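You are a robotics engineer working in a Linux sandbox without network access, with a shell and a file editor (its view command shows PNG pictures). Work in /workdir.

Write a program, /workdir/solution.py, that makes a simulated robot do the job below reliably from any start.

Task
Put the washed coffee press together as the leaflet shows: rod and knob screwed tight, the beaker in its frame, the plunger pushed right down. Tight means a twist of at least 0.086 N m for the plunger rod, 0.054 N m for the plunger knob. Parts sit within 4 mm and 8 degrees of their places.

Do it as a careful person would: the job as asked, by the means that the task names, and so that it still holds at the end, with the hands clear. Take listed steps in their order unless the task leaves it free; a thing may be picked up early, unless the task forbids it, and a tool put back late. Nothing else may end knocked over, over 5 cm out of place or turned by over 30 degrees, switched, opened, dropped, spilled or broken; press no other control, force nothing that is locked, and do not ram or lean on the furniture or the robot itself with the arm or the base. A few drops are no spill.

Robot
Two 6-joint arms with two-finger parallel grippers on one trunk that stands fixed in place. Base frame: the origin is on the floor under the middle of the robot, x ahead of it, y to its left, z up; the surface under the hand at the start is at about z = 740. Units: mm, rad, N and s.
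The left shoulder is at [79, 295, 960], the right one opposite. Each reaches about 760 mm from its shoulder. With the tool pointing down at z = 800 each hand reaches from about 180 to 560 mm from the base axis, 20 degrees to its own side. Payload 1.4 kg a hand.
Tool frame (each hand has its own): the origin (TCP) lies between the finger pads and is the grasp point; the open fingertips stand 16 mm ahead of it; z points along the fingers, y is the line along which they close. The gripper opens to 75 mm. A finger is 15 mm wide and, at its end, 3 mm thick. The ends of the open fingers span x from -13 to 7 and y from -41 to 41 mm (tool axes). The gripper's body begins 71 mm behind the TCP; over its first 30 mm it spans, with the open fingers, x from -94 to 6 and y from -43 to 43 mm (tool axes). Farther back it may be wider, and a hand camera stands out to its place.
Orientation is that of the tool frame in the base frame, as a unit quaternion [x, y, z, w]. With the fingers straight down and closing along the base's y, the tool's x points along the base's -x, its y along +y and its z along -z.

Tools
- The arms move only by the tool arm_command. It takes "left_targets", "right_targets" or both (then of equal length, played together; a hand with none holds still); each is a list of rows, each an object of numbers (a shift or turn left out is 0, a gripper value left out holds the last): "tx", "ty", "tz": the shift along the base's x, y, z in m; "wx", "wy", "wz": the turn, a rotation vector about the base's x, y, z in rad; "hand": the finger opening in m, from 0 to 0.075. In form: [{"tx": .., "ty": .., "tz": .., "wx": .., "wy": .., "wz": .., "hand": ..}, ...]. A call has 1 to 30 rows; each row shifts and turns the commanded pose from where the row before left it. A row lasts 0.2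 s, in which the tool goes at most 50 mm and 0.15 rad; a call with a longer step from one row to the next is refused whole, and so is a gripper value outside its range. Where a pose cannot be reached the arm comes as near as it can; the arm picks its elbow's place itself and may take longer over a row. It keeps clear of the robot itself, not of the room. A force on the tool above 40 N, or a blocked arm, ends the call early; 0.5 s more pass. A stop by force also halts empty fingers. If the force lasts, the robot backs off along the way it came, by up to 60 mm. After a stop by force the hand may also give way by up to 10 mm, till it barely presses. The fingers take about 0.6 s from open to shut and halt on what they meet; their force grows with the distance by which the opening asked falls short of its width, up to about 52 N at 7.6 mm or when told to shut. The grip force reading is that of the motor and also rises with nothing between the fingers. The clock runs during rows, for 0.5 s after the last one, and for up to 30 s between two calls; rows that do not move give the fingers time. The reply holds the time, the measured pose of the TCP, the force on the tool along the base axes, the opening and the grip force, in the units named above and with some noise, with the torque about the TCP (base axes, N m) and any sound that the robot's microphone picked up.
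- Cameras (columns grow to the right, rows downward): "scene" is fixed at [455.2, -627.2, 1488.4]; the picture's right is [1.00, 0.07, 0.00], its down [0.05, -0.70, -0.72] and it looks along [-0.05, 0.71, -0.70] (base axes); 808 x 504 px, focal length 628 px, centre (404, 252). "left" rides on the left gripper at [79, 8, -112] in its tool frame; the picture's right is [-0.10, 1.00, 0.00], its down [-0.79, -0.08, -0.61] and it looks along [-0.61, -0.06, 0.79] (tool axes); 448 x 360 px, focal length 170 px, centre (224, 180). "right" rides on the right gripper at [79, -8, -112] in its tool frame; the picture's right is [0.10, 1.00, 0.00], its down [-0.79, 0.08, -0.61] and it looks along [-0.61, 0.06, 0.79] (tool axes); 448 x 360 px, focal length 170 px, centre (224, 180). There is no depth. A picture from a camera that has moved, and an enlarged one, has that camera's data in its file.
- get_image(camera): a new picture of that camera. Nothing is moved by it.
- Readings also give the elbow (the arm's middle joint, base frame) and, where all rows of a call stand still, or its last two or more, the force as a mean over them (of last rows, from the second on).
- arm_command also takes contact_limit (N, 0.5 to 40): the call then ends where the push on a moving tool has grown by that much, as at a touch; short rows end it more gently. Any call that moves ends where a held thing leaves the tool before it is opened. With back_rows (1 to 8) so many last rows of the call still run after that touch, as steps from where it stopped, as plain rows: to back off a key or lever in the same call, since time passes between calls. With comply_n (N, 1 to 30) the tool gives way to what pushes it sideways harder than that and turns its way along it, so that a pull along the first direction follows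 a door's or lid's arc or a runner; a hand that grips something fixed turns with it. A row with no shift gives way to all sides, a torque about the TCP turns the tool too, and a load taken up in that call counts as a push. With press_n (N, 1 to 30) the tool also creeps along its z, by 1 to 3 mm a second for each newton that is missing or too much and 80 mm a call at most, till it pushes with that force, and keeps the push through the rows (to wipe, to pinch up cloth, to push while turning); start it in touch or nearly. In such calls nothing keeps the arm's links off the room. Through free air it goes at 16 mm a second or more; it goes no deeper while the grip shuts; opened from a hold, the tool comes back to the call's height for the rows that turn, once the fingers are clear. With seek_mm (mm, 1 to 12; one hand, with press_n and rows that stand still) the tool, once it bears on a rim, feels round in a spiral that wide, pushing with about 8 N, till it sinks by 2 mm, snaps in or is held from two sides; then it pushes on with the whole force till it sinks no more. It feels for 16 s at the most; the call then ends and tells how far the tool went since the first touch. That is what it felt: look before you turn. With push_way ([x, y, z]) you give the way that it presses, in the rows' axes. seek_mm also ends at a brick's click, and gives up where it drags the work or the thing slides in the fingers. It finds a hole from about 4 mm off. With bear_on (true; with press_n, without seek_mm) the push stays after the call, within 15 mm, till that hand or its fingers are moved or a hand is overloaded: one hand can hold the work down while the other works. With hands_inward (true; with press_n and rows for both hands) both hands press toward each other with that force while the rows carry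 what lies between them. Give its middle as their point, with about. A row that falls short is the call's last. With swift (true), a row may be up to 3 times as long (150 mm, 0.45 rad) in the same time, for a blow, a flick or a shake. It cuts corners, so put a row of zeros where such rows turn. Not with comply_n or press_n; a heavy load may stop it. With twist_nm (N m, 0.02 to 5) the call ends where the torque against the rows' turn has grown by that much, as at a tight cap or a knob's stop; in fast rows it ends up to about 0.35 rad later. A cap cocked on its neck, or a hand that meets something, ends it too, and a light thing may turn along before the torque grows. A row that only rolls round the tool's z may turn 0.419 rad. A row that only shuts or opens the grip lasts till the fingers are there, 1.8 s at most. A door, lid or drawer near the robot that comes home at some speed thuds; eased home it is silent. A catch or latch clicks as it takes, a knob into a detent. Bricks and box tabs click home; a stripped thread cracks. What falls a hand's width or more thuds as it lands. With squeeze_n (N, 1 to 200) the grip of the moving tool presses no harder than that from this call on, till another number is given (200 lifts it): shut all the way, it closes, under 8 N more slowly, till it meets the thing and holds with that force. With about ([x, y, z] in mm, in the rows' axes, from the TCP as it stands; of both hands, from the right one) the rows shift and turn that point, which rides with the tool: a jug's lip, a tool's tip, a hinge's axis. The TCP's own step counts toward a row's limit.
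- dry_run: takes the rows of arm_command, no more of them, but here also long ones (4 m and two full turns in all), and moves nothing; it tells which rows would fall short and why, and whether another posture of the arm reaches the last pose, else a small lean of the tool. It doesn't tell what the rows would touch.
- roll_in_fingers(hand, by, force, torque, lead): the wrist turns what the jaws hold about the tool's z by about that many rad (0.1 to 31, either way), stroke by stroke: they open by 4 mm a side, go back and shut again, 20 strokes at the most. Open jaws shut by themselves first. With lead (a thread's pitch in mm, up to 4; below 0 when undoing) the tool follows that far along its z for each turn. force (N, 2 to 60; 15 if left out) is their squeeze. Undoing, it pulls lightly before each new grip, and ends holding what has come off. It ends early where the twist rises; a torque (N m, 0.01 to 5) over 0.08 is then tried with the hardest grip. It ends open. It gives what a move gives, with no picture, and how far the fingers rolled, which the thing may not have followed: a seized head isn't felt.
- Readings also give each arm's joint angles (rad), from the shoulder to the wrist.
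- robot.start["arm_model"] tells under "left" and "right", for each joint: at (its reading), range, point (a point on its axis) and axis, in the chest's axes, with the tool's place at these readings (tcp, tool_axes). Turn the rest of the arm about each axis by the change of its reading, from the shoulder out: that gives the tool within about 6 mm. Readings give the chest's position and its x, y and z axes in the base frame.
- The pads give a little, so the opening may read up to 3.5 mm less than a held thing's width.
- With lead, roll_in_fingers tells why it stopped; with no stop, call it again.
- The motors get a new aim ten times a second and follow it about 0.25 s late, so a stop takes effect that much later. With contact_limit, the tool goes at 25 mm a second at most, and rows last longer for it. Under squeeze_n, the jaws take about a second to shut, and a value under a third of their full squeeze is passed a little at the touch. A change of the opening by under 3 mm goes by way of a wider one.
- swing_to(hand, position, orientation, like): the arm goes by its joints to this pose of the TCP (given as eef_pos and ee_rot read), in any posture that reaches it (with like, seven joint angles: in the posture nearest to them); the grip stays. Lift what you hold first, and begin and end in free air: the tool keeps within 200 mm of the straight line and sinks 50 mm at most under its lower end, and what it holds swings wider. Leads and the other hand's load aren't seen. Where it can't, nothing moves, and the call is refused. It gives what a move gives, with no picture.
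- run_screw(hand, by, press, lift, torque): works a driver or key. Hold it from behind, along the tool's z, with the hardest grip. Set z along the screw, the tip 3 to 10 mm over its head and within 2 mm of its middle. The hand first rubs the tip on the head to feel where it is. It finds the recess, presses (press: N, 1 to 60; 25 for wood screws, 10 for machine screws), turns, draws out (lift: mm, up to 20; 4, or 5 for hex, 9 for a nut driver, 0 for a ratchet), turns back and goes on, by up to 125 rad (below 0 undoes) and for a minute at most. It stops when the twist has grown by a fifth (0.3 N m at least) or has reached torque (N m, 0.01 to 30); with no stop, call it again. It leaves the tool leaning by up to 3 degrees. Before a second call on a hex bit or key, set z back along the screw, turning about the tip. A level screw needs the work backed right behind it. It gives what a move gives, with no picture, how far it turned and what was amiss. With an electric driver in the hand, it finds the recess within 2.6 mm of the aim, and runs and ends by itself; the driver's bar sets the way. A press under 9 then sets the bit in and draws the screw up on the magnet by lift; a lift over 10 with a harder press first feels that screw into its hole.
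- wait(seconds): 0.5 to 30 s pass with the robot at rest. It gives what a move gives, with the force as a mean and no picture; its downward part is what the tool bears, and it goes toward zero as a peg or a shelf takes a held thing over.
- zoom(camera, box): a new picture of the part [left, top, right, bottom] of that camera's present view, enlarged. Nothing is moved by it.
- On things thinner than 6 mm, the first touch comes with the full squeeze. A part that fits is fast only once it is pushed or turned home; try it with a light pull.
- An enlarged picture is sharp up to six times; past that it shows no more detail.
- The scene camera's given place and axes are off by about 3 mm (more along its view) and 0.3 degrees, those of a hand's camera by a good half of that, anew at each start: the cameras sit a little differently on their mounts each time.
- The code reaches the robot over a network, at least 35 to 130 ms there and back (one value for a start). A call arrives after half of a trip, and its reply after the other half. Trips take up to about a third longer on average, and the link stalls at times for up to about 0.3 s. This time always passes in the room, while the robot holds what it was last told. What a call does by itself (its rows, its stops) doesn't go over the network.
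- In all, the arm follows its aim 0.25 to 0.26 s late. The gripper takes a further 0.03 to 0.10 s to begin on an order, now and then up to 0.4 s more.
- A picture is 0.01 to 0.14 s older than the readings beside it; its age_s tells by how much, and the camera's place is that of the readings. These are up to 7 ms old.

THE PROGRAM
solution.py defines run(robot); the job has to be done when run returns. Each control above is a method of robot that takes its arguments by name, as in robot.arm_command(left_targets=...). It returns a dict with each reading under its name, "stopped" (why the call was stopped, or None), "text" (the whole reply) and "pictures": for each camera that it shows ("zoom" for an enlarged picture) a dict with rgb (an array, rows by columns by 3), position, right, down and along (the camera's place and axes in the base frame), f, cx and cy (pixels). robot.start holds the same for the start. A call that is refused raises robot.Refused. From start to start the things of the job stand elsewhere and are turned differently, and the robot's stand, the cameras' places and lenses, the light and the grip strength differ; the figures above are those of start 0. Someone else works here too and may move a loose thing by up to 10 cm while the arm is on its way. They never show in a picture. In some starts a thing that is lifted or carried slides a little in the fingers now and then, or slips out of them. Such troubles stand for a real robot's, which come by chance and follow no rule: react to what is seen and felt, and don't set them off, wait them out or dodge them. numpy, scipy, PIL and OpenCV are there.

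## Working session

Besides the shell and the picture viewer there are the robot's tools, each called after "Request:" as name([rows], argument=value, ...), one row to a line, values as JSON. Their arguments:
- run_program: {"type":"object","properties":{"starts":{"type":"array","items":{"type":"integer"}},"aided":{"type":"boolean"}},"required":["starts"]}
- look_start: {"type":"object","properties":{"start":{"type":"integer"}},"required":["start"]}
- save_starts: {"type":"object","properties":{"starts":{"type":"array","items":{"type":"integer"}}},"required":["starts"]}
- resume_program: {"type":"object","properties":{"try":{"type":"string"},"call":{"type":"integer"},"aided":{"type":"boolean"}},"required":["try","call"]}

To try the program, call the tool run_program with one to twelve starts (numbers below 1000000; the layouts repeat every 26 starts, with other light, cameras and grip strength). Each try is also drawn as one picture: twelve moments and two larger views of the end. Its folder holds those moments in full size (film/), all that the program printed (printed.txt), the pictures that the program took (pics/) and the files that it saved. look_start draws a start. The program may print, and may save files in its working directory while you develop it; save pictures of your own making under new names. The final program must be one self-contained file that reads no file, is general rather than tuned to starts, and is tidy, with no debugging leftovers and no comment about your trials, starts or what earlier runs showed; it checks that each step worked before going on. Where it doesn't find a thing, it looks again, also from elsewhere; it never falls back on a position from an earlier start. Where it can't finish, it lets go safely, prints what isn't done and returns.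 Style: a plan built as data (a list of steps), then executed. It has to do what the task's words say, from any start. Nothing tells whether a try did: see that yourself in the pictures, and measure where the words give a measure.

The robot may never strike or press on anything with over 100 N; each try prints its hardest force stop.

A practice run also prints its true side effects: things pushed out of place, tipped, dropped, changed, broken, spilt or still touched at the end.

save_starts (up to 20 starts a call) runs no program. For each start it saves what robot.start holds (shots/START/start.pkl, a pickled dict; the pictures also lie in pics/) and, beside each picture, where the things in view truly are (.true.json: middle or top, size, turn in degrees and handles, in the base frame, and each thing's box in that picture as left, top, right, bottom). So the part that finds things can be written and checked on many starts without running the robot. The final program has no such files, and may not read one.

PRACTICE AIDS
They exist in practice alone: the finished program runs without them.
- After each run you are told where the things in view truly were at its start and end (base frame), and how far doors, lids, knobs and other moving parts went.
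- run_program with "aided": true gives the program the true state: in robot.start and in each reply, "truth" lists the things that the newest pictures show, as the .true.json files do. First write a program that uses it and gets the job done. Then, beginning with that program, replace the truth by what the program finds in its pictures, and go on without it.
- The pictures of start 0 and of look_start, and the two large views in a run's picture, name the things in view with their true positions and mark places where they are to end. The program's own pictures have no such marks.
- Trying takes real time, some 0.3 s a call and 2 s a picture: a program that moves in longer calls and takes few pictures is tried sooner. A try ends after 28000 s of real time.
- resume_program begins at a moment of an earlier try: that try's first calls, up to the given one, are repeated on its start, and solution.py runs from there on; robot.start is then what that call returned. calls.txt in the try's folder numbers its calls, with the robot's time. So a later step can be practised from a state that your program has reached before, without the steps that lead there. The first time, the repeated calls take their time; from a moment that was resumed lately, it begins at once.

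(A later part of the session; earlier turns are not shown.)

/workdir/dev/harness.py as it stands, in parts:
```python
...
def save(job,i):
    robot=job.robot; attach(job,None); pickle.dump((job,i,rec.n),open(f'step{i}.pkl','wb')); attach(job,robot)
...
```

Request:
run_program(starts=[286,287,291,294,296,297,300,303,305,309])

```text
start 286: the program ran to its end; ended at 1013 s after 621 calls; force stops 0; side effects: none; picture: runs/062_start286/film.png
truly, at the start (base frame, mm): cross plate middle [410.0, -49.0, 749.0], turned -40.0 degrees; mesh disc middle [283.0, 26.0, 759.0], turned -48.0 degrees; spring plate middle [354.0, 90.0, 760.0], turned -48.0 degrees; press lid middle [450.0, -193.0, 759.0], turned 143.0 degrees; glass beaker middle [654.0, 22.0, 799.0], turned 171.0 degrees; press frame middle [494.0, 72.0, 793.0], turned 39.0 degrees; plunger rod middle [413.0, 143.0, 822.0], turned -138.0 degrees; plunger knob middle [494.0, -112.0, 752.0], turned 78.0 degrees; drying board middle [343.0, 80.0, 749.0], turned -48.0 degrees; pizza box lid flap middle [182.0, 292.0, 741.0], turned to 0.0 degrees (shut 90.0, open 0.0); leaflet middle [550.0, 326.0, 873.0], turned -49.0 degrees; pizza box lid middle [101.0, 372.0, 741.0], turned to 0.0 degrees (shut 90.0, open 0.0); pizza box left lid wing middle [181.0, 447.0, 741.0], turned to 0.0 degrees (shut 90.0, open 0.0)
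truly, at the end (base frame, mm): cross plate middle [474.0, 58.0, 758.0], turned -2.0 degrees; mesh disc middle [473.0, 58.0, 752.0], turned -33.0 degrees; spring plate middle [473.0, 57.0, 754.0], turned -22.0 degrees; press lid middle [473.0, 57.0, 871.0], turned -12.0 degrees; glass beaker middle [473.0, 58.0, 805.0], turned 123.0 degrees; press frame middle [492.0, 70.0, 793.0], turned 34.0 degrees; plunger rod middle [474.0, 58.0, 830.0], turned -147.0 degrees; plunger knob middle [474.0, 58.0, 909.0], turned -86.0 degrees; pizza box lid flap middle [182.0, 292.0, 741.0], turned to 0.0 degrees (shut 90.0, open 0.0); leaflet middle [550.0, 326.0, 873.0], turned -49.0 degrees; pizza box left lid wing middle [181.0, 447.0, 741.0], turned to 0.0 degrees (shut 90.0, open 0.0); pizza box lid middle [101.0, 372.0, 741.0], turned to 0.0 degrees (shut 90.0, open 0.0); drying board middle [343.0, 79.0, 749.0], turned -48.0 degrees
truly, parts that move: pizza box lid flap turns from 90 (shut) to 0 (open) degrees: 0 at the start, 0 to 0 on the way, 0 at the end; pizza box lid turns from 90 (shut) to 0 (open) degrees: 0 at the start, 0 to 0 on the way, 0 at the end; pizza box left lid wing turns from 90 (shut) to 0 (open) degrees: 0 at the start, 0 to 0 on the way, 0 at the end
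The coffee press is put together.

start 287: the program ran to its end; ended at 936 s after 572 calls; force stops 0; side effects: none; picture: runs/062_start287/film.png
truly, at the start (base frame, mm): cross plate middle [303.0, 5.0, 749.0], turned 61.0 degrees; mesh disc middle [422.0, 92.0, 759.0], turned -83.0 degrees; spring plate middle [516.0, 103.0, 760.0], turned -83.0 degrees; press lid middle [408.0, -59.0, 759.0], turned -107.0 degrees; glass beaker middle [474.0, -204.0, 799.0], turned 8.0 degrees; press frame middle [516.0, -47.0, 793.0], turned 87.0 degrees; plunger rod middle [596.0, 112.0, 822.0], turned -173.0 degrees; plunger knob middle [331.0, -159.0, 752.0], turned -51.0 degrees; pizza box right lid wing middle [376.0, 487.0, 741.0], turned to 0.0 degrees (shut 90.0, open 0.0); pizza box right back ear middle [368.0, 610.0, 741.0], turned to 0.0 degrees (shut 90.0, open 0.0); pizza box lid middle [485.0, 491.0, 741.0], turned to 0.0 degrees (shut 90.0, open 0.0); pizza box lid flap middle [485.0, 377.0, 741.0], turned to 0.0 degrees (shut 90.0, open 0.0); pizza box back wall middle [485.0, 609.0, 741.0], turned to -0.0 degrees (shut 90.0, open 0.0); pizza box right side middle [367.0, 731.0, 741.0], turned to 0.0 degrees (shut 90.0, open 0.0); drying board middle [501.0, 101.0, 749.0], turned -83.0 degrees; tea towel middle [436.0, -407.0, 757.0]
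truly, at the end (base frame, mm): cross plate middle [511.0, -72.0, 758.0], turned 50.0 degrees; mesh disc middle [511.0, -72.0, 752.0], turned -107.0 degrees; spring plate middle [511.0, -72.0, 754.0], turned -141.0 degrees; press lid middle [511.0, -72.0, 871.0], turned 82.0 degrees; glass beaker middle [512.0, -72.0, 805.0], turned 56.0 degrees; press frame middle [516.0, -50.0, 793.0], turned 79.0 degrees; plunger rod middle [511.0, -72.0, 830.0], turned 140.0 degrees; plunger knob middle [511.0, -72.0, 909.0], turned 120.0 degrees; tea towel middle [436.0, -407.0, 757.0]; pizza box right lid wing middle [376.0, 487.0, 741.0], turned to 0.0 degrees (shut 90.0, open 0.0); pizza box lid flap middle [485.0, 377.0, 741.0], turned to 0.0 degrees (shut 90.0, open 0.0); pizza box lid middle [485.0, 491.0, 741.0], turned to 0.0 degrees (shut 90.0, open 0.0); drying board middle [501.0, 101.0, 749.0], turned -83.0 degrees; pizza box right back ear middle [368.0, 610.0, 741.0], turned to 0.0 degrees (shut 90.0, open 0.0)
truly, parts that move: pizza box right lid wing turns from 90 (shut) to 0 (open) degrees: 0 at the start, 0 to 0 on the way, 0 at the end; pizza box right back ear turns from 90 (shut) to 0 (open) degrees: 0 at the start, 0 to 0 on the way, 0 at the end; pizza box lid turns from 90 (shut) to 0 (open) degrees: 0 at the start, 0 to 0 on the way, 0 at the end; pizza box lid flap turns from 90 (shut) to 0 (open) degrees: 0 at the start, 0 to 0 on the way, 0 at the end; pizza box back wall turns from 90 (shut) to 0 (open) degrees: -0 at the start, -0 to -0 on the way, -0 at the end; pizza box right side turns from 90 (shut) to 0 (open) degrees: 0 at the start, 0 to 0 on the way, 0 at the end; pizza box left lid wing turns from 90 (shut) to 0 (open) degrees: 0 at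 the start, 0 to 0 on the way, 0 at the end
The coffee press is put together.

start 291: the program ran to its end; ended at 1007 s after 629 calls; force stops 0; side effects: none; picture: runs/062_start291/film.png
truly, at the start (base frame, mm): cross plate middle [378.0, -125.0, 749.0], turned -112.0 degrees; mesh disc middle [351.0, 108.0, 759.0], turned -97.0 degrees; spring plate middle [445.0, 96.0, 760.0], turned -97.0 degrees; press lid middle [550.0, -265.0, 759.0], turned -90.0 degrees; glass beaker middle [425.0, -286.0, 799.0], turned -107.0 degrees; press frame middle [501.0, -120.0, 793.0], turned -109.0 degrees; plunger rod middle [525.0, 85.0, 822.0], turned 173.0 degrees; plunger knob middle [282.0, -234.0, 752.0], turned -18.0 degrees; drying board middle [431.0, 97.0, 749.0], turned -97.0 degrees; pizza box lid flap middle [435.0, 277.0, 741.0], turned to 0.0 degrees (shut 90.0, open 0.0); tea towel middle [386.0, -507.0, 757.0]; pizza box right lid wing middle [326.0, 387.0, 741.0], turned to 0.0 degrees (shut 90.0, open 0.0)
truly, at the end (base frame, mm): cross plate middle [506.0, -97.0, 758.0], turned 7.0 degrees; mesh disc middle [505.0, -97.0, 752.0], turned -53.0 degrees; spring plate middle [505.0, -97.0, 754.0], turned -58.0 degrees; press lid middle [506.0, -97.0, 871.0], turned -135.0 degrees; glass beaker middle [505.0, -97.0, 805.0], turned -104.0 degrees; press frame middle [500.0, -118.0, 793.0], turned -102.0 degrees; plunger rod middle [506.0, -97.0, 830.0], turned -162.0 degrees; plunger knob middle [506.0, -97.0, 909.0], turned -76.0 degrees; pizza box right lid wing middle [326.0, 387.0, 741.0], turned to 0.0 degrees (shut 90.0, open 0.0); pizza box lid flap middle [435.0, 277.0, 741.0], turned to 0.0 degrees (shut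 90.0, open 0.0); pizza box lid middle [435.0, 391.0, 741.0], turned to 0.0 degrees (shut 90.0, open 0.0); tea towel middle [386.0, -507.0, 757.0]; pizza box right back ear middle [317.0, 510.0, 741.0], turned to 0.0 degrees (shut 90.0, open 0.0); drying board middle [431.0, 97.0, 749.0], turned -97.0 degrees; pizza box back wall middle [435.0, 509.0, 741.0], turned to -0.0 degrees (shut 90.0, open 0.0); pizza box left lid wing middle [544.0, 387.0, 741.0], turned to 0.0 degrees (shut 90.0, open 0.0)
truly, parts that move: pizza box lid flap turns from 90 (shut) to 0 (open) degrees: 0 at the start, 0 to 0 on the way, 0 at the end; pizza box right lid wing turns from 90 (shut) to 0 (open) degrees: 0 at the start, 0 to 0 on the way, 0 at the end; pizza box lid turns from 90 (shut) to 0 (open) degrees: 0 at the start, 0 to 0 on the way, 0 at the end; pizza box left lid wing turns from 90 (shut) to 0 (open) degrees: 0 at the start, 0 to 0 on the way, 0 at the end; pizza box right back ear turns from 90 (shut) to 0 (open) degrees: 0 at the start, 0 to 0 on the way, 0 at the end; pizza box back wall turns from 90 (shut) to 0 (open) degrees: -0 at the start, -0 to -0 on the way, -0 at the end; pizza box left back ear turns from 90 (shut) to 0 (open) degrees: 0 at the start, 0 to 0 on the way, 0 at the end; pizza box right side turns from 90 (shut) to 0 (open) degrees: 0 at the start, 0 to 0 on the way, 0 at the end
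The coffee press is put together.

start 294: the program ran to its end; ended at 929 s after 574 calls; force stops 0; side effects: none; picture: runs/062_start294/film.png
truly, at the start (base frame, mm): cross plate middle [437.0, 20.0, 749.0], turned -20.0 degrees; mesh disc middle [445.0, 174.0, 759.0], turned -72.0 degrees; spring plate middle [536.0, 202.0, 760.0], turned -72.0 degrees; press lid middle [593.0, 29.0, 759.0], turned 166.0 degrees; glass beaker middle [479.0, -200.0, 799.0], turned -26.0 degrees; press frame middle [600.0, -95.0, 793.0], turned 172.0 degrees; plunger rod middle [612.0, 227.0, 822.0], turned -162.0 degrees; plunger knob middle [494.0, -57.0, 752.0], turned 128.0 degrees; tea towel middle [486.0, -407.0, 757.0]; pizza box right lid wing middle [426.0, 487.0, 741.0], turned to 0.0 degrees (shut 90.0, open 0.0); pizza box right back ear middle [418.0, 610.0, 741.0], turned to 0.0 degrees (shut 90.0, open 0.0); pizza box lid middle [535.0, 491.0, 741.0], turned to 0.0 degrees (shut 90.0, open 0.0); pizza box lid flap middle [535.0, 377.0, 741.0], turned to 0.0 degrees (shut 90.0, open 0.0); pizza box right side middle [417.0, 731.0, 741.0], turned to 0.0 degrees (shut 90.0, open 0.0); pizza box back wall middle [535.0, 609.0, 741.0], turned to -0.0 degrees (shut 90.0, open 0.0)
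truly, at the end (base frame, mm): cross plate middle [622.0, -99.0, 758.0], turned 165.0 degrees; mesh disc middle [622.0, -99.0, 752.0], turned 66.0 degrees; press lid middle [622.0, -99.0, 871.0], turned -31.0 degrees; glass beaker middle [621.0, -99.0, 805.0], turned 18.0 degrees; press frame middle [599.0, -95.0, 793.0], turned 173.0 degrees; plunger rod middle [622.0, -99.0, 830.0], turned -36.0 degrees; plunger knob middle [622.0, -99.0, 909.0], turned -52.0 degrees; tea towel middle [486.0, -407.0, 757.0]; pizza box right lid wing middle [426.0, 487.0, 741.0], turned to 0.0 degrees (shut 90.0, open 0.0); drying board middle [522.0, 198.0, 749.0], turned -72.0 degrees; pizza box lid flap middle [535.0, 377.0, 741.0], turned to 0.0 degrees (shut 90.0, open 0.0); pizza box lid middle [535.0, 491.0, 741.0], turned to 0.0 degrees (shut 90.0, open 0.0); pizza box right back ear middle [418.0, 610.0, 741.0], turned to 0.0 degrees (shut 90.0, open 0.0)
truly, parts that move: pizza box right lid wing turns from 90 (shut) to 0 (open) degrees: 0 at the start, 0 to 0 on the way, 0 at the end; pizza box right back ear turns from 90 (shut) to 0 (open) degrees: 0 at the start, 0 to 0 on the way, 0 at the end; pizza box lid turns from 90 (shut) to 0 (open) degrees: 0 at the start, 0 to 0 on the way, 0 at the end; pizza box lid flap turns from 90 (shut) to 0 (open) degrees: 0 at the start, 0 to 0 on the way, 0 at the end; pizza box right side turns from 90 (shut) to 0 (open) degrees: 0 at the start, 0 to 0 on the way, 0 at the end; pizza box back wall turns from 90 (shut) to 0 (open) degrees: -0 at the start, -0 to -0 on the way, -0 at the end; pizza box left lid wing turns from 90 (shut) to 0 (open) degrees: 0 at the start, 0 to 0 on the way, 0 at the end; pizza box left back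 ear turns from 90 (shut) to 0 (open) degrees: 0 at the start, 0 to 0 on the way, 0 at the end
The coffee press is put together.

start 296: the program ran to its end; ended at 1571 s after 861 calls; force stops 0; side effects: press cross on the floor; press mesh on the floor; press spiral on the floor; press rod on the floor; press lid on the floor; picture: runs/062_start296/film.png
truly, at the start (base frame, mm): cross plate middle [556.0, 246.0, 749.0], turned 25.0 degrees; mesh disc middle [425.0, 117.0, 759.0], turned -94.0 degrees; spring plate middle [520.0, 110.0, 760.0], turned -94.0 degrees; press lid middle [425.0, -80.0, 759.0], turned 85.0 degrees; glass beaker middle [538.0, -145.0, 799.0], turned -66.0 degrees; press frame middle [556.0, -24.0, 793.0], turned -19.0 degrees; plunger rod middle [599.0, 104.0, 822.0], turned 176.0 degrees; plunger knob middle [383.0, -177.0, 752.0], turned 96.0 degrees; tea towel middle [486.0, -407.0, 757.0]; drying board middle [505.0, 111.0, 749.0], turned -94.0 degrees; pizza box lid flap middle [535.0, 377.0, 741.0], turned to 0.0 degrees (shut 90.0, open 0.0)
truly, at the end (base frame, mm): cross plate middle [340.0, -25.0, 30.0], turned 95.0 degrees; mesh disc middle [347.0, -24.0, 29.0], turned 47.0 degrees; spring plate middle [344.0, -25.0, 29.0], turned -14.0 degrees; press lid middle [304.0, -24.0, 36.0], turned 92.0 degrees; glass beaker middle [538.0, -145.0, 799.0], turned -66.0 degrees; press frame middle [556.0, -24.0, 793.0], turned -19.0 degrees; plunger rod middle [269.0, -24.0, 43.0], turned -90.0 degrees; plunger knob middle [188.0, -24.0, 59.0], turned -57.0 degrees; tea towel middle [486.0, -407.0, 757.0]; pizza box right lid wing middle [426.0, 487.0, 741.0], turned to 0.0 degrees (shut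 90.0, open 0.0); pizza box lid flap middle [535.0, 377.0, 741.0], turned to 0.0 degrees (shut 90.0, open 0.0); drying board middle [505.0, 111.0, 749.0], turned -94.0 degrees; pizza box lid middle [535.0, 491.0, 741.0], turned to 0.0 degrees (shut 90.0, open 0.0); pizza box right back ear middle [418.0, 610.0, 741.0], turned to 0.0 degrees (shut 90.0, open 0.0)
truly, parts that move: pizza box lid flap turns from 90 (shut) to 0 (open) degrees: 0 at the start, 0 to 0 on the way, 0 at the end; pizza box right lid wing turns from 90 (shut) to 0 (open) degrees: 0 at the start, 0 to 0 on the way, 0 at the end; pizza box lid turns from 90 (shut) to 0 (open) degrees: 0 at the start, 0 to 0 on the way, 0 at the end; pizza box right back ear turns from 90 (shut) to 0 (open) degrees: 0 at the start, 0 to 0 on the way, 0 at the end; pizza box left lid wing turns from 90 (shut) to 0 (open) degrees: 0 at the start, 0 to 0 on the way, 0 at the end; pizza box back wall turns from 90 (shut) to 0 (open) degrees: -0 at the start, -0 to -0 on the way, -0 at the end
Stopped: the knob is not seen on its thread. Not done: screw the knob tight, and by it the rod once more; bring the beaker nearer if it stands far off; push the plunger right down in the beaker; stand the beaker in its frame; see that the lid is still on and the plunger right down; take the hands clear.

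start 297: the program ran to its end; ended at 896 s after 566 calls; force stops 0; side effects: none; picture: runs/062_start297/film.png
truly, at the start (base frame, mm): cross plate middle [402.0, 51.0, 749.0], turned -89.0 degrees; mesh disc middle [321.0, 215.0, 759.0], turned -107.0 degrees; spring plate middle [411.0, 188.0, 760.0], turned -107.0 degrees; press lid middle [364.0, -47.0, 759.0], turned 75.0 degrees; glass beaker middle [521.0, -210.0, 799.0], turned -159.0 degrees; press frame middle [525.0, -49.0, 793.0], turned 145.0 degrees; plunger rod middle [488.0, 164.0, 822.0], turned 163.0 degrees; plunger knob middle [419.0, -154.0, 752.0], turned 74.0 degrees; drying board middle [397.0, 192.0, 749.0], turned -107.0 degrees; pizza box lid flap middle [435.0, 378.0, 741.0], turned to 0.0 degrees (shut 90.0, open 0.0); tea towel middle [387.0, -407.0, 757.0]; pizza box right lid wing middle [326.0, 488.0, 741.0], turned to 0.0 degrees (shut 90.0, open 0.0); pizza box lid middle [435.0, 491.0, 741.0], turned to 0.0 degrees (shut 90.0, open 0.0)
truly, at the end (base frame, mm): cross plate middle [541.0, -62.0, 758.0], turned -152.0 degrees; mesh disc middle [541.0, -63.0, 752.0], turned 146.0 degrees; spring plate middle [542.0, -62.0, 754.0], turned 144.0 degrees; press lid middle [542.0, -63.0, 871.0], turned 30.0 degrees; glass beaker middle [541.0, -63.0, 805.0], turned -146.0 degrees; press frame middle [524.0, -49.0, 793.0], turned 142.0 degrees; plunger rod middle [542.0, -62.0, 830.0], turned 60.0 degrees; plunger knob middle [542.0, -62.0, 909.0], turned 32.0 degrees; tea towel middle [387.0, -407.0, 757.0]; drying board middle [397.0, 192.0, 749.0], turned -107.0 degrees; pizza box lid flap middle [435.0, 378.0, 741.0], turned to 0.0 degrees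 (shut 90.0, open 0.0); pizza box right lid wing middle [326.0, 488.0, 741.0], turned to 0.0 degrees (shut 90.0, open 0.0); pizza box lid middle [435.0, 491.0, 741.0], turned to 0.0 degrees (shut 90.0, open 0.0); pizza box right back ear middle [317.0, 610.0, 741.0], turned to 0.0 degrees (shut 90.0, open 0.0); pizza box left lid wing middle [544.0, 488.0, 741.0], turned to 0.0 degrees (shut 90.0, open 0.0)
truly, parts that move: pizza box lid flap turns from 90 (shut) to 0 (open) degrees: 0 at the start, 0 to 0 on the way, 0 at the end; pizza box right lid wing turns from 90 (shut) to 0 (open) degrees: 0 at the start, 0 to 0 on the way, 0 at the end; pizza box lid turns from 90 (shut) to 0 (open) degrees: 0 at the start, 0 to 0 on the way, 0 at the end; pizza box right back ear turns from 90 (shut) to 0 (open) degrees: 0 at the start, 0 to 0 on the way, 0 at the end; pizza box left lid wing turns from 90 (shut) to 0 (open) degrees: 0 at the start, 0 to 0 on the way, 0 at the end; pizza box back wall turns from 90 (shut) to 0 (open) degrees: -0 at the start, -0 to -0 on the way, -0 at the end
The coffee press is put together.

start 300: the program ran to its end; ended at 960 s after 577 calls; force stops 0; side effects: none; picture: runs/062_start300/film.png
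truly, at the start (base frame, mm): cross plate middle [341.0, -123.0, 749.0], turned -148.0 degrees; mesh disc middle [327.0, 145.0, 759.0], turned -72.0 degrees; spring plate middle [418.0, 174.0, 760.0], turned -72.0 degrees; press lid middle [411.0, -11.0, 759.0], turned -82.0 degrees; glass beaker middle [456.0, -233.0, 799.0], turned -143.0 degrees; press frame middle [549.0, -76.0, 793.0], turned 54.0 degrees; plunger rod middle [494.0, 199.0, 822.0], turned -162.0 degrees; plunger knob middle [299.0, -258.0, 752.0], turned 1.0 degrees; drying board middle [403.0, 170.0, 749.0], turned -72.0 degrees; pizza box lid flap middle [435.0, 327.0, 741.0], turned to 0.0 degrees (shut 90.0, open 0.0); tea towel middle [386.0, -457.0, 757.0]; pizza box right lid wing middle [326.0, 437.0, 741.0], turned to 0.0 degrees (shut 90.0, open 0.0)
truly, at the end (base frame, mm): cross plate middle [531.0, -96.0, 758.0], turned -11.0 degrees; mesh disc middle [531.0, -96.0, 752.0], turned 74.0 degrees; spring plate middle [531.0, -97.0, 754.0], turned 21.0 degrees; press lid middle [531.0, -96.0, 871.0], turned -146.0 degrees; glass beaker middle [531.0, -96.0, 805.0], turned -165.0 degrees; press frame middle [547.0, -80.0, 793.0], turned 47.0 degrees; plunger rod middle [531.0, -96.0, 830.0], turned -83.0 degrees; plunger knob middle [531.0, -96.0, 909.0], turned -36.0 degrees; pizza box lid flap middle [435.0, 327.0, 741.0], turned to 0.0 degrees (shut 90.0, open 0.0); pizza box right lid wing middle [326.0, 437.0, 741.0], turned to 0.0 degrees (shut 90.0, open 0.0); drying board middle [403.0, 170.0, 749.0], turned -72.0 degrees; tea towel middle [386.0, -457.0, 757.0]; pizza box lid middle [435.0, 441.0, 741.0], turned to 0.0 degrees (shut 90.0, open 0.0); pizza box right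 back ear middle [317.0, 560.0, 741.0], turned to 0.0 degrees (shut 90.0, open 0.0); pizza box left lid wing middle [544.0, 437.0, 741.0], turned to 0.0 degrees (shut 90.0, open 0.0); pizza box back wall middle [435.0, 559.0, 741.0], turned to -0.0 degrees (shut 90.0, open 0.0)
truly, parts that move: pizza box lid flap turns from 90 (shut) to 0 (open) degrees: 0 at the start, 0 to 0 on the way, 0 at the end; pizza box right lid wing turns from 90 (shut) to 0 (open) degrees: 0 at the start, 0 to 0 on the way, 0 at the end; pizza box lid turns from 90 (shut) to 0 (open) degrees: 0 at the start, 0 to 0 on the way, 0 at the end; pizza box right back ear turns from 90 (shut) to 0 (open) degrees: 0 at the start, 0 to 0 on the way, 0 at the end; pizza box left lid wing turns from 90 (shut) to 0 (open) degrees: 0 at the start, 0 to 0 on the way, 0 at the end; pizza box back wall turns from 90 (shut) to 0 (open) degrees: -0 at the start, -0 to -0 on the way, -0 at the end
The coffee press is put together.

start 303: the program ran to its end; ended at 937 s after 538 calls; force stops 0; side effects: none; picture: runs/062_start303/film.png
truly, at the start (base frame, mm): cross plate middle [331.0, -75.0, 749.0], turned -109.0 degrees; mesh disc middle [316.0, 132.0, 759.0], turned -81.0 degrees; spring plate middle [409.0, 147.0, 760.0], turned -81.0 degrees; press lid middle [305.0, -237.0, 759.0], turned -92.0 degrees; glass beaker middle [518.0, -227.0, 799.0], turned -125.0 degrees; press frame middle [527.0, -31.0, 793.0], turned -173.0 degrees; plunger rod middle [488.0, 160.0, 822.0], turned -171.0 degrees; plunger knob middle [363.0, -151.0, 752.0], turned 153.0 degrees; drying board middle [394.0, 145.0, 749.0], turned -81.0 degrees; pizza box lid flap middle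 [435.0, 327.0, 741.0], turned to 0.0 degrees (shut 90.0, open 0.0); tea towel middle [386.0, -457.0, 757.0]; pizza box right lid wing middle [326.0, 437.0, 741.0], turned to 0.0 degrees (shut 90.0, open 0.0)
truly, at the end (base frame, mm): cross plate middle [551.0, -30.0, 758.0], turned 180.0 degrees; mesh disc middle [550.0, -30.0, 752.0], turned 170.0 degrees; spring plate middle [551.0, -29.0, 754.0], turned 151.0 degrees; press lid middle [551.0, -30.0, 871.0], turned -160.0 degrees; glass beaker middle [550.0, -30.0, 805.0], turned -121.0 degrees; press frame middle [527.0, -32.0, 793.0], turned -175.0 degrees; plunger rod middle [551.0, -30.0, 830.0], turned 58.0 degrees; plunger knob middle [551.0, -30.0, 909.0], turned 133.0 degrees; pizza box right lid wing middle [326.0, 437.0, 741.0], turned to 0.0 degrees (shut 90.0, open 0.0); pizza box lid flap middle [435.0, 327.0, 741.0], turned to 0.0 degrees (shut 90.0, open 0.0); tea towel middle [386.0, -457.0, 757.0]; drying board middle [394.0, 145.0, 749.0], turned -81.0 degrees; pizza box lid middle [435.0, 441.0, 741.0], turned to 0.0 degrees (shut 90.0, open 0.0); pizza box right back ear middle [317.0, 560.0, 741.0], turned to 0.0 degrees (shut 90.0, open 0.0); pizza box left lid wing middle [544.0, 437.0, 741.0], turned to 0.0 degrees (shut 90.0, open 0.0); pizza box back wall middle [435.0, 559.0, 741.0], turned to -0.0 degrees (shut 90.0, open 0.0)
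truly, parts that move: pizza box lid flap turns from 90 (shut) to 0 (open) degrees: 0 at the start, 0 to 0 on the way, 0 at the end; pizza box right lid wing turns from 90 (shut) to 0 (open) degrees: 0 at the start, 0 to 0 on the way, 0 at the end; pizza box lid turns from 90 (shut) to 0 (open) degrees: 0 at the start, 0 to 0 on the way, 0 at the end; pizza box right back ear turns from 90 (shut) to 0 (open) degrees: 0 at the start, 0 to 0 on the way, 0 at the end; pizza box left lid wing turns from 90 (shut) to 0 (open) degrees: 0 at the start, 0 to 0 on the way, 0 at the end; pizza box back wall turns from 90 (shut) to 0 (open) degrees: -0 at the start, -0 to -0 on the way, -0 at the end; pizza box left back ear turns from 90 (shut) to 0 (open) degrees: 0 at the start, 0 to 0 on the way, 0 at the end
The coffee press is put together.

start 305: the program ran to its end; ended at 1024 s after 507 calls; force stops 0; side effects: none; picture: runs/062_start305/film.png
truly, at the start (base frame, mm): cross plate middle [301.0, -58.0, 749.0], turned 83.0 degrees; mesh disc middle [385.0, 156.0, 759.0], turned -112.0 degrees; spring plate middle [473.0, 121.0, 760.0], turned -112.0 degrees; press lid middle [292.0, -164.0, 759.0], turned -172.0 degrees; glass beaker middle [460.0, -272.0, 799.0], turned 111.0 degrees; press frame middle [480.0, -44.0, 793.0], turned 102.0 degrees; plunger rod middle [547.0, 91.0, 822.0], turned 158.0 degrees; plunger knob middle [393.0, -198.0, 752.0], turned 83.0 degrees; pizza box right back ear middle [317.0, 510.0, 741.0], turned to 0.0 degrees (shut 90.0, open 0.0); pizza box right lid wing middle [326.0, 387.0, 741.0], turned to 0.0 degrees (shut 90.0, open 0.0); pizza box lid middle [435.0, 391.0, 741.0], turned to 0.0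 degrees (shut 90.0, open 0.0); pizza box back wall middle [435.0, 509.0, 741.0], turned to -0.0 degrees (shut 90.0, open 0.0); pizza box right side middle [317.0, 631.0, 741.0], turned to 0.0 degrees (shut 90.0, open 0.0); pizza box lid flap middle [435.0, 277.0, 741.0], turned to 0.0 degrees (shut 90.0, open 0.0); pizza box middle [435.0, 631.0, 741.0], turned 180.0 degrees; pizza box left lid wing middle [544.0, 387.0, 741.0], turned to 0.0 degrees (shut 90.0, open 0.0)
truly, at the end (base frame, mm): cross plate middle [301.0, -58.0, 749.0], turned 83.0 degrees; mesh disc middle [385.0, 156.0, 759.0], turned -112.0 degrees; spring plate middle [473.0, 121.0, 760.0], turned -112.0 degrees; press lid middle [292.0, -164.0, 759.0], turned -172.0 degrees; glass beaker middle [460.0, -272.0, 799.0], turned 111.0 degrees; press frame middle [480.0, -44.0, 793.0], turned 102.0 degrees; plunger rod middle [547.0, 91.0, 822.0], turned 158.0 degrees; plunger knob middle [393.0, -198.0, 752.0], turned 83.0 degrees; pizza box right lid wing middle [326.0, 387.0, 741.0], turned to 0.0 degrees (shut 90.0, open 0.0); pizza box lid flap middle [435.0, 277.0, 741.0], turned to 0.0 degrees (shut 90.0, open 0.0); pizza box lid middle [435.0, 391.0, 741.0], turned to 0.0 degrees (shut 90.0, open 0.0); pizza box right back ear middle [317.0, 510.0, 741.0], turned to 0.0 degrees (shut 90.0, open 0.0); tea towel middle [386.0, -507.0, 757.0]; drying board middle [459.0, 126.0, 749.0], turned -112.0 degrees; pizza box back wall middle [435.0, 509.0, 741.0], turned to -0.0 degrees (shut 90.0, open 0.0); pizza box left lid wing middle [544.0, 387.0, 741.0], turned to 0.0 degrees (shut 90.0, open 0.0)
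truly, parts that move: pizza box right back ear turns from 90 (shut) to 0 (open) degrees: 0 at the start, 0 to 0 on the way, 0 at the end; pizza box right lid wing turns from 90 (shut) to 0 (open) degrees: 0 at the start, 0 to 0 on the way, 0 at the end; pizza box lid turns from 90 (shut) to 0 (open) degrees: 0 at the start, 0 to 0 on the way, 0 at the end; pizza box back wall turns from 90 (shut) to 0 (open) degrees: -0 at the start, -0 to -0 on the way, -0 at the end; pizza box right side turns from 90 (shut) to 0 (open) degrees: 0 at the start, 0 to 0 on the way, 0 at the end; pizza box lid flap turns from 90 (shut) to 0 (open) degrees: 0 at the start, 0 to 0 on the way, 0 at the end; pizza box left lid wing turns from 90 (shut) to 0 (open) degrees: 0 at the start, 0 to 0 on the way, 0 at the end; pizza box left back ear turns from 90 (shut) to 0 (open) degrees: 0 at the start, 0 to 0 on the way, 0 at the end
Stopped: could not find the spring plate. Not done: find the parts; stand the cross plate within reach of both hands; lay the mesh disc on the cross plate; lay the spring plate on the mesh disc; set the rod on its thread; screw the rod tight; slide the lid onto the rod; set the knob on its thread; screw the knob tight, and by it the rod once more; bring the beaker nearer if it stands far off; push the plunger right down in the beaker; stand the beaker in its frame; see that the lid is still on and the plunger right down; take the hands clear.

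start 309: the program ran to its end; ended at 985 s after 601 calls; force stops 0; side effects: none; picture: runs/062_start309/film.png
truly, at the start (base frame, mm): cross plate middle [475.0, 116.0, 749.0], turned 72.0 degrees; mesh disc middle [487.0, 250.0, 759.0], turned -76.0 degrees; spring plate middle [579.0, 272.0, 760.0], turned -76.0 degrees; press lid middle [396.0, -24.0, 759.0], turned -78.0 degrees; glass beaker middle [492.0, -152.0, 799.0], turned 75.0 degrees; press frame middle [619.0, 44.0, 793.0], turned -26.0 degrees; plunger rod middle [657.0, 291.0, 822.0], turned -166.0 degrees; plunger knob middle [496.0, 40.0, 752.0], turned 145.0 degrees; pizza box right lid wing middle [426.0, 537.0, 741.0], turned to 0.0 degrees (shut 90.0, open 0.0); pizza box right back ear middle [418.0, 660.0, 741.0], turned to 0.0 degrees (shut 90.0, open 0.0); pizza box lid middle [535.0, 541.0, 741.0], turned to 0.0 degrees (shut 90.0, open 0.0); pizza box lid flap middle [535.0, 427.0, 741.0], turned to 0.0 degrees (shut 90.0, open 0.0); pizza box right side middle [417.0, 781.0, 741.0], turned to 0.0 degrees (shut 90.0, open 0.0); pizza box back wall middle [535.0, 659.0, 741.0], turned to -0.0 degrees (shut 90.0, open 0.0); tea towel middle [486.0, -357.0, 757.0]
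truly, at the end (base frame, mm): cross plate middle [598.0, 56.0, 758.0], turned 98.0 degrees; mesh disc middle [598.0, 56.0, 752.0], turned -112.0 degrees; press lid middle [599.0, 55.0, 871.0], turned 123.0 degrees; glass beaker middle [599.0, 56.0, 805.0], turned 111.0 degrees; press frame middle [619.0, 47.0, 793.0], turned -23.0 degrees; plunger rod middle [598.0, 56.0, 830.0], turned 168.0 degrees; plunger knob middle [598.0, 56.0, 909.0], turned -12.0 degrees; tea towel middle [486.0, -357.0, 757.0]; drying board middle [565.0, 268.0, 749.0], turned -77.0 degrees; pizza box right lid wing middle [426.0, 537.0, 741.0], turned to 0.0 degrees (shut 90.0, open 0.0); pizza box lid flap middle [535.0, 427.0, 741.0], turned to 0.0 degrees (shut 90.0, open 0.0)
truly, parts that move: pizza box right lid wing turns from 90 (shut) to 0 (open) degrees: 0 at the start, 0 to 0 on the way, 0 at the end; pizza box right back ear turns from 90 (shut) to 0 (open) degrees: 0 at the start, 0 to 0 on the way, 0 at the end; pizza box lid turns from 90 (shut) to 0 (open) degrees: 0 at the start, 0 to 0 on the way, 0 at the end; pizza box lid flap turns from 90 (shut) to 0 (open) degrees: 0 at the start, 0 to 0 on the way, 0 at the end; pizza box right side turns from 90 (shut) to 0 (open) degrees: 0 at the start, 0 to 0 on the way, 0 at the end; pizza box back wall turns from 90 (shut) to 0 (open) degrees: -0 at the start, -0 to -0 on the way, -0 at the end; pizza box left lid wing turns from 90 (shut) to 0 (open) degrees: 0 at the start, 0 to 0 on the way, 0 at the end; pizza box left back ear turns from 90 (shut) to 0 (open) degrees: 0 at the start, 0 to 0 on the way, 0 at the end
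The coffee press is put together.
```

```bash
cd /workdir; cmp solution.py runs/062_start309/solution.py && echo "solution.py is the tested build"; timeout 20 python3 - <<'E'
import glob,os
from PIL import Image, ImageDraw
def sheet(f,cols,out,W=300,H=241):
    im=Image.new('RGB',(W*cols,H*((len(f)+cols-1)//cols)))
    for i,x in enumerate(f):
        t=Image.open(x).convert('RGB').resize((W,H)); ImageDraw.Draw(t).text((4,4),os.path.basename(x),fill=(255,255,0))
        im.paste(t,(W*(i%cols),H*(i//cols)))
    im.save(out)
sheet(sorted(glob.glob('runs/062_start305/pics/*zoom.png'))[:8],4,'/tmp/m305.png',400,322)
print([os.path.basename(x)[:3] for x in sorted(glob.glob('runs/062_start296/pics/*zoom.png'))][80:170])
E
```

```text
solution.py is the tested build
['317', '318', '320', '321', '327', '328', '333', '335', '345', '348', '349', '350', '352', '353', '361', '369', '380', '381', '385', '386', '390', '391', '396', '397', '401', '402', '406', '407', '412', '413', '417', '418', '422', '423', '427', '428', '433', '434', '438', '439', '443', '444', '448', '449', '454', '455', '459', '460', '465', '475', '476', '480', '481', '485', '486', '490', '491', '495', '496', '501', '502', '506', '507', '511', '512', '516', '517', '522', '523', '527', '528', '532', '533', '537', '538', '542', '543', '548', '549', '553', '554', '559', '568', '569', '574', '575', '579', '580', '584', '585']
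```

View /workdir/runs/062_start296/film.png

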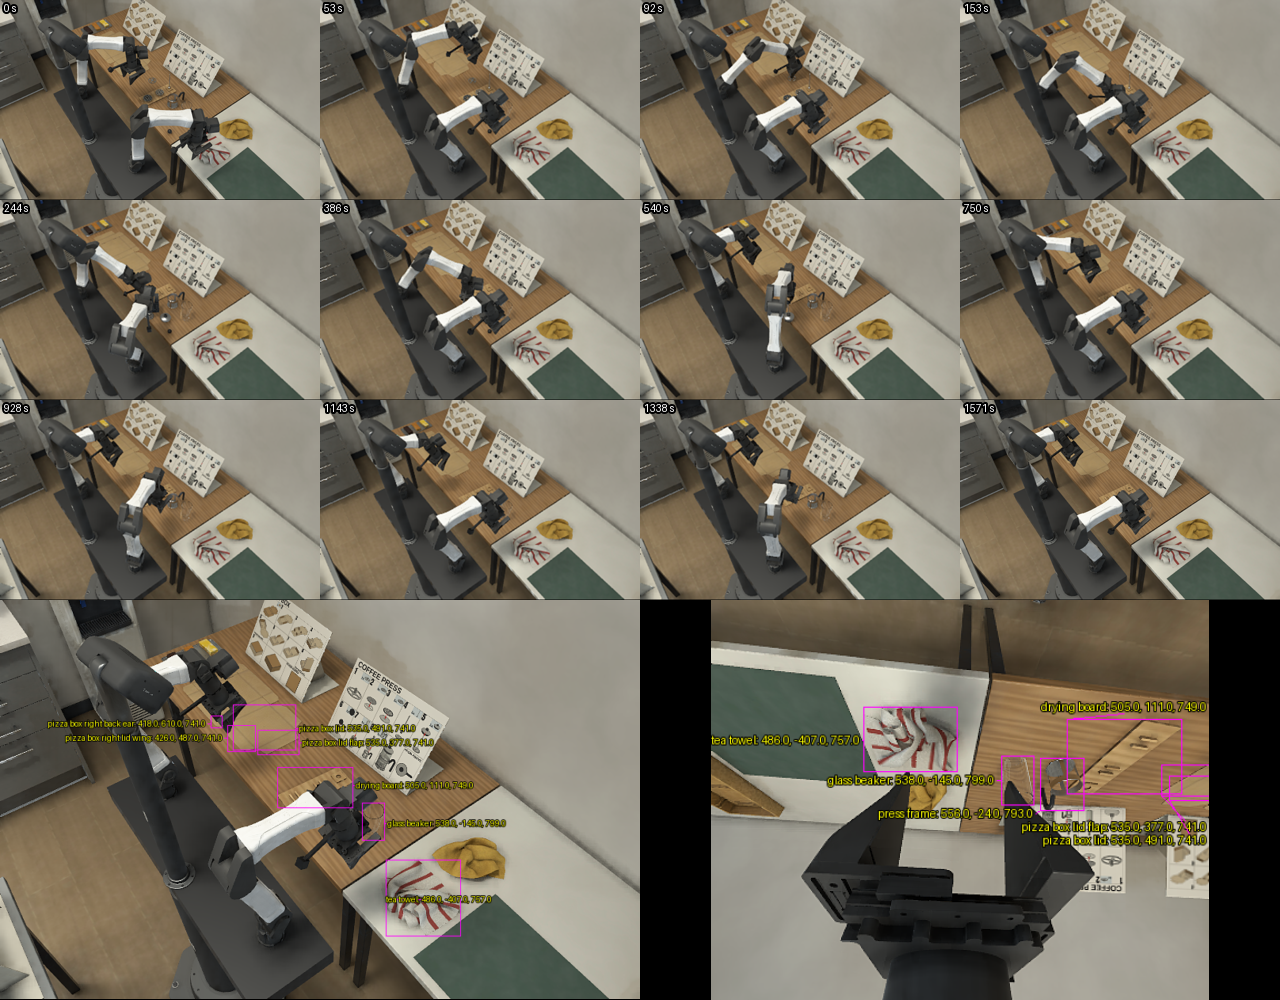

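View /tmp/m305.png

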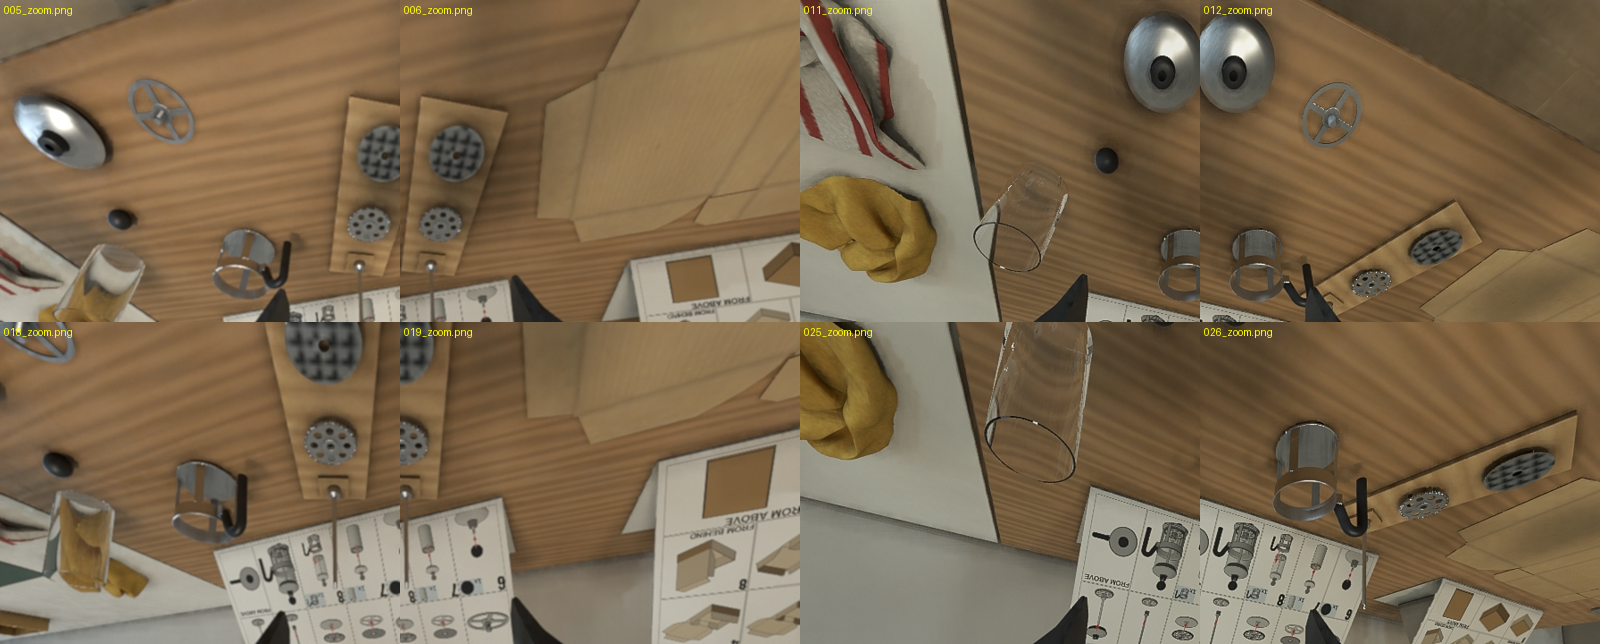

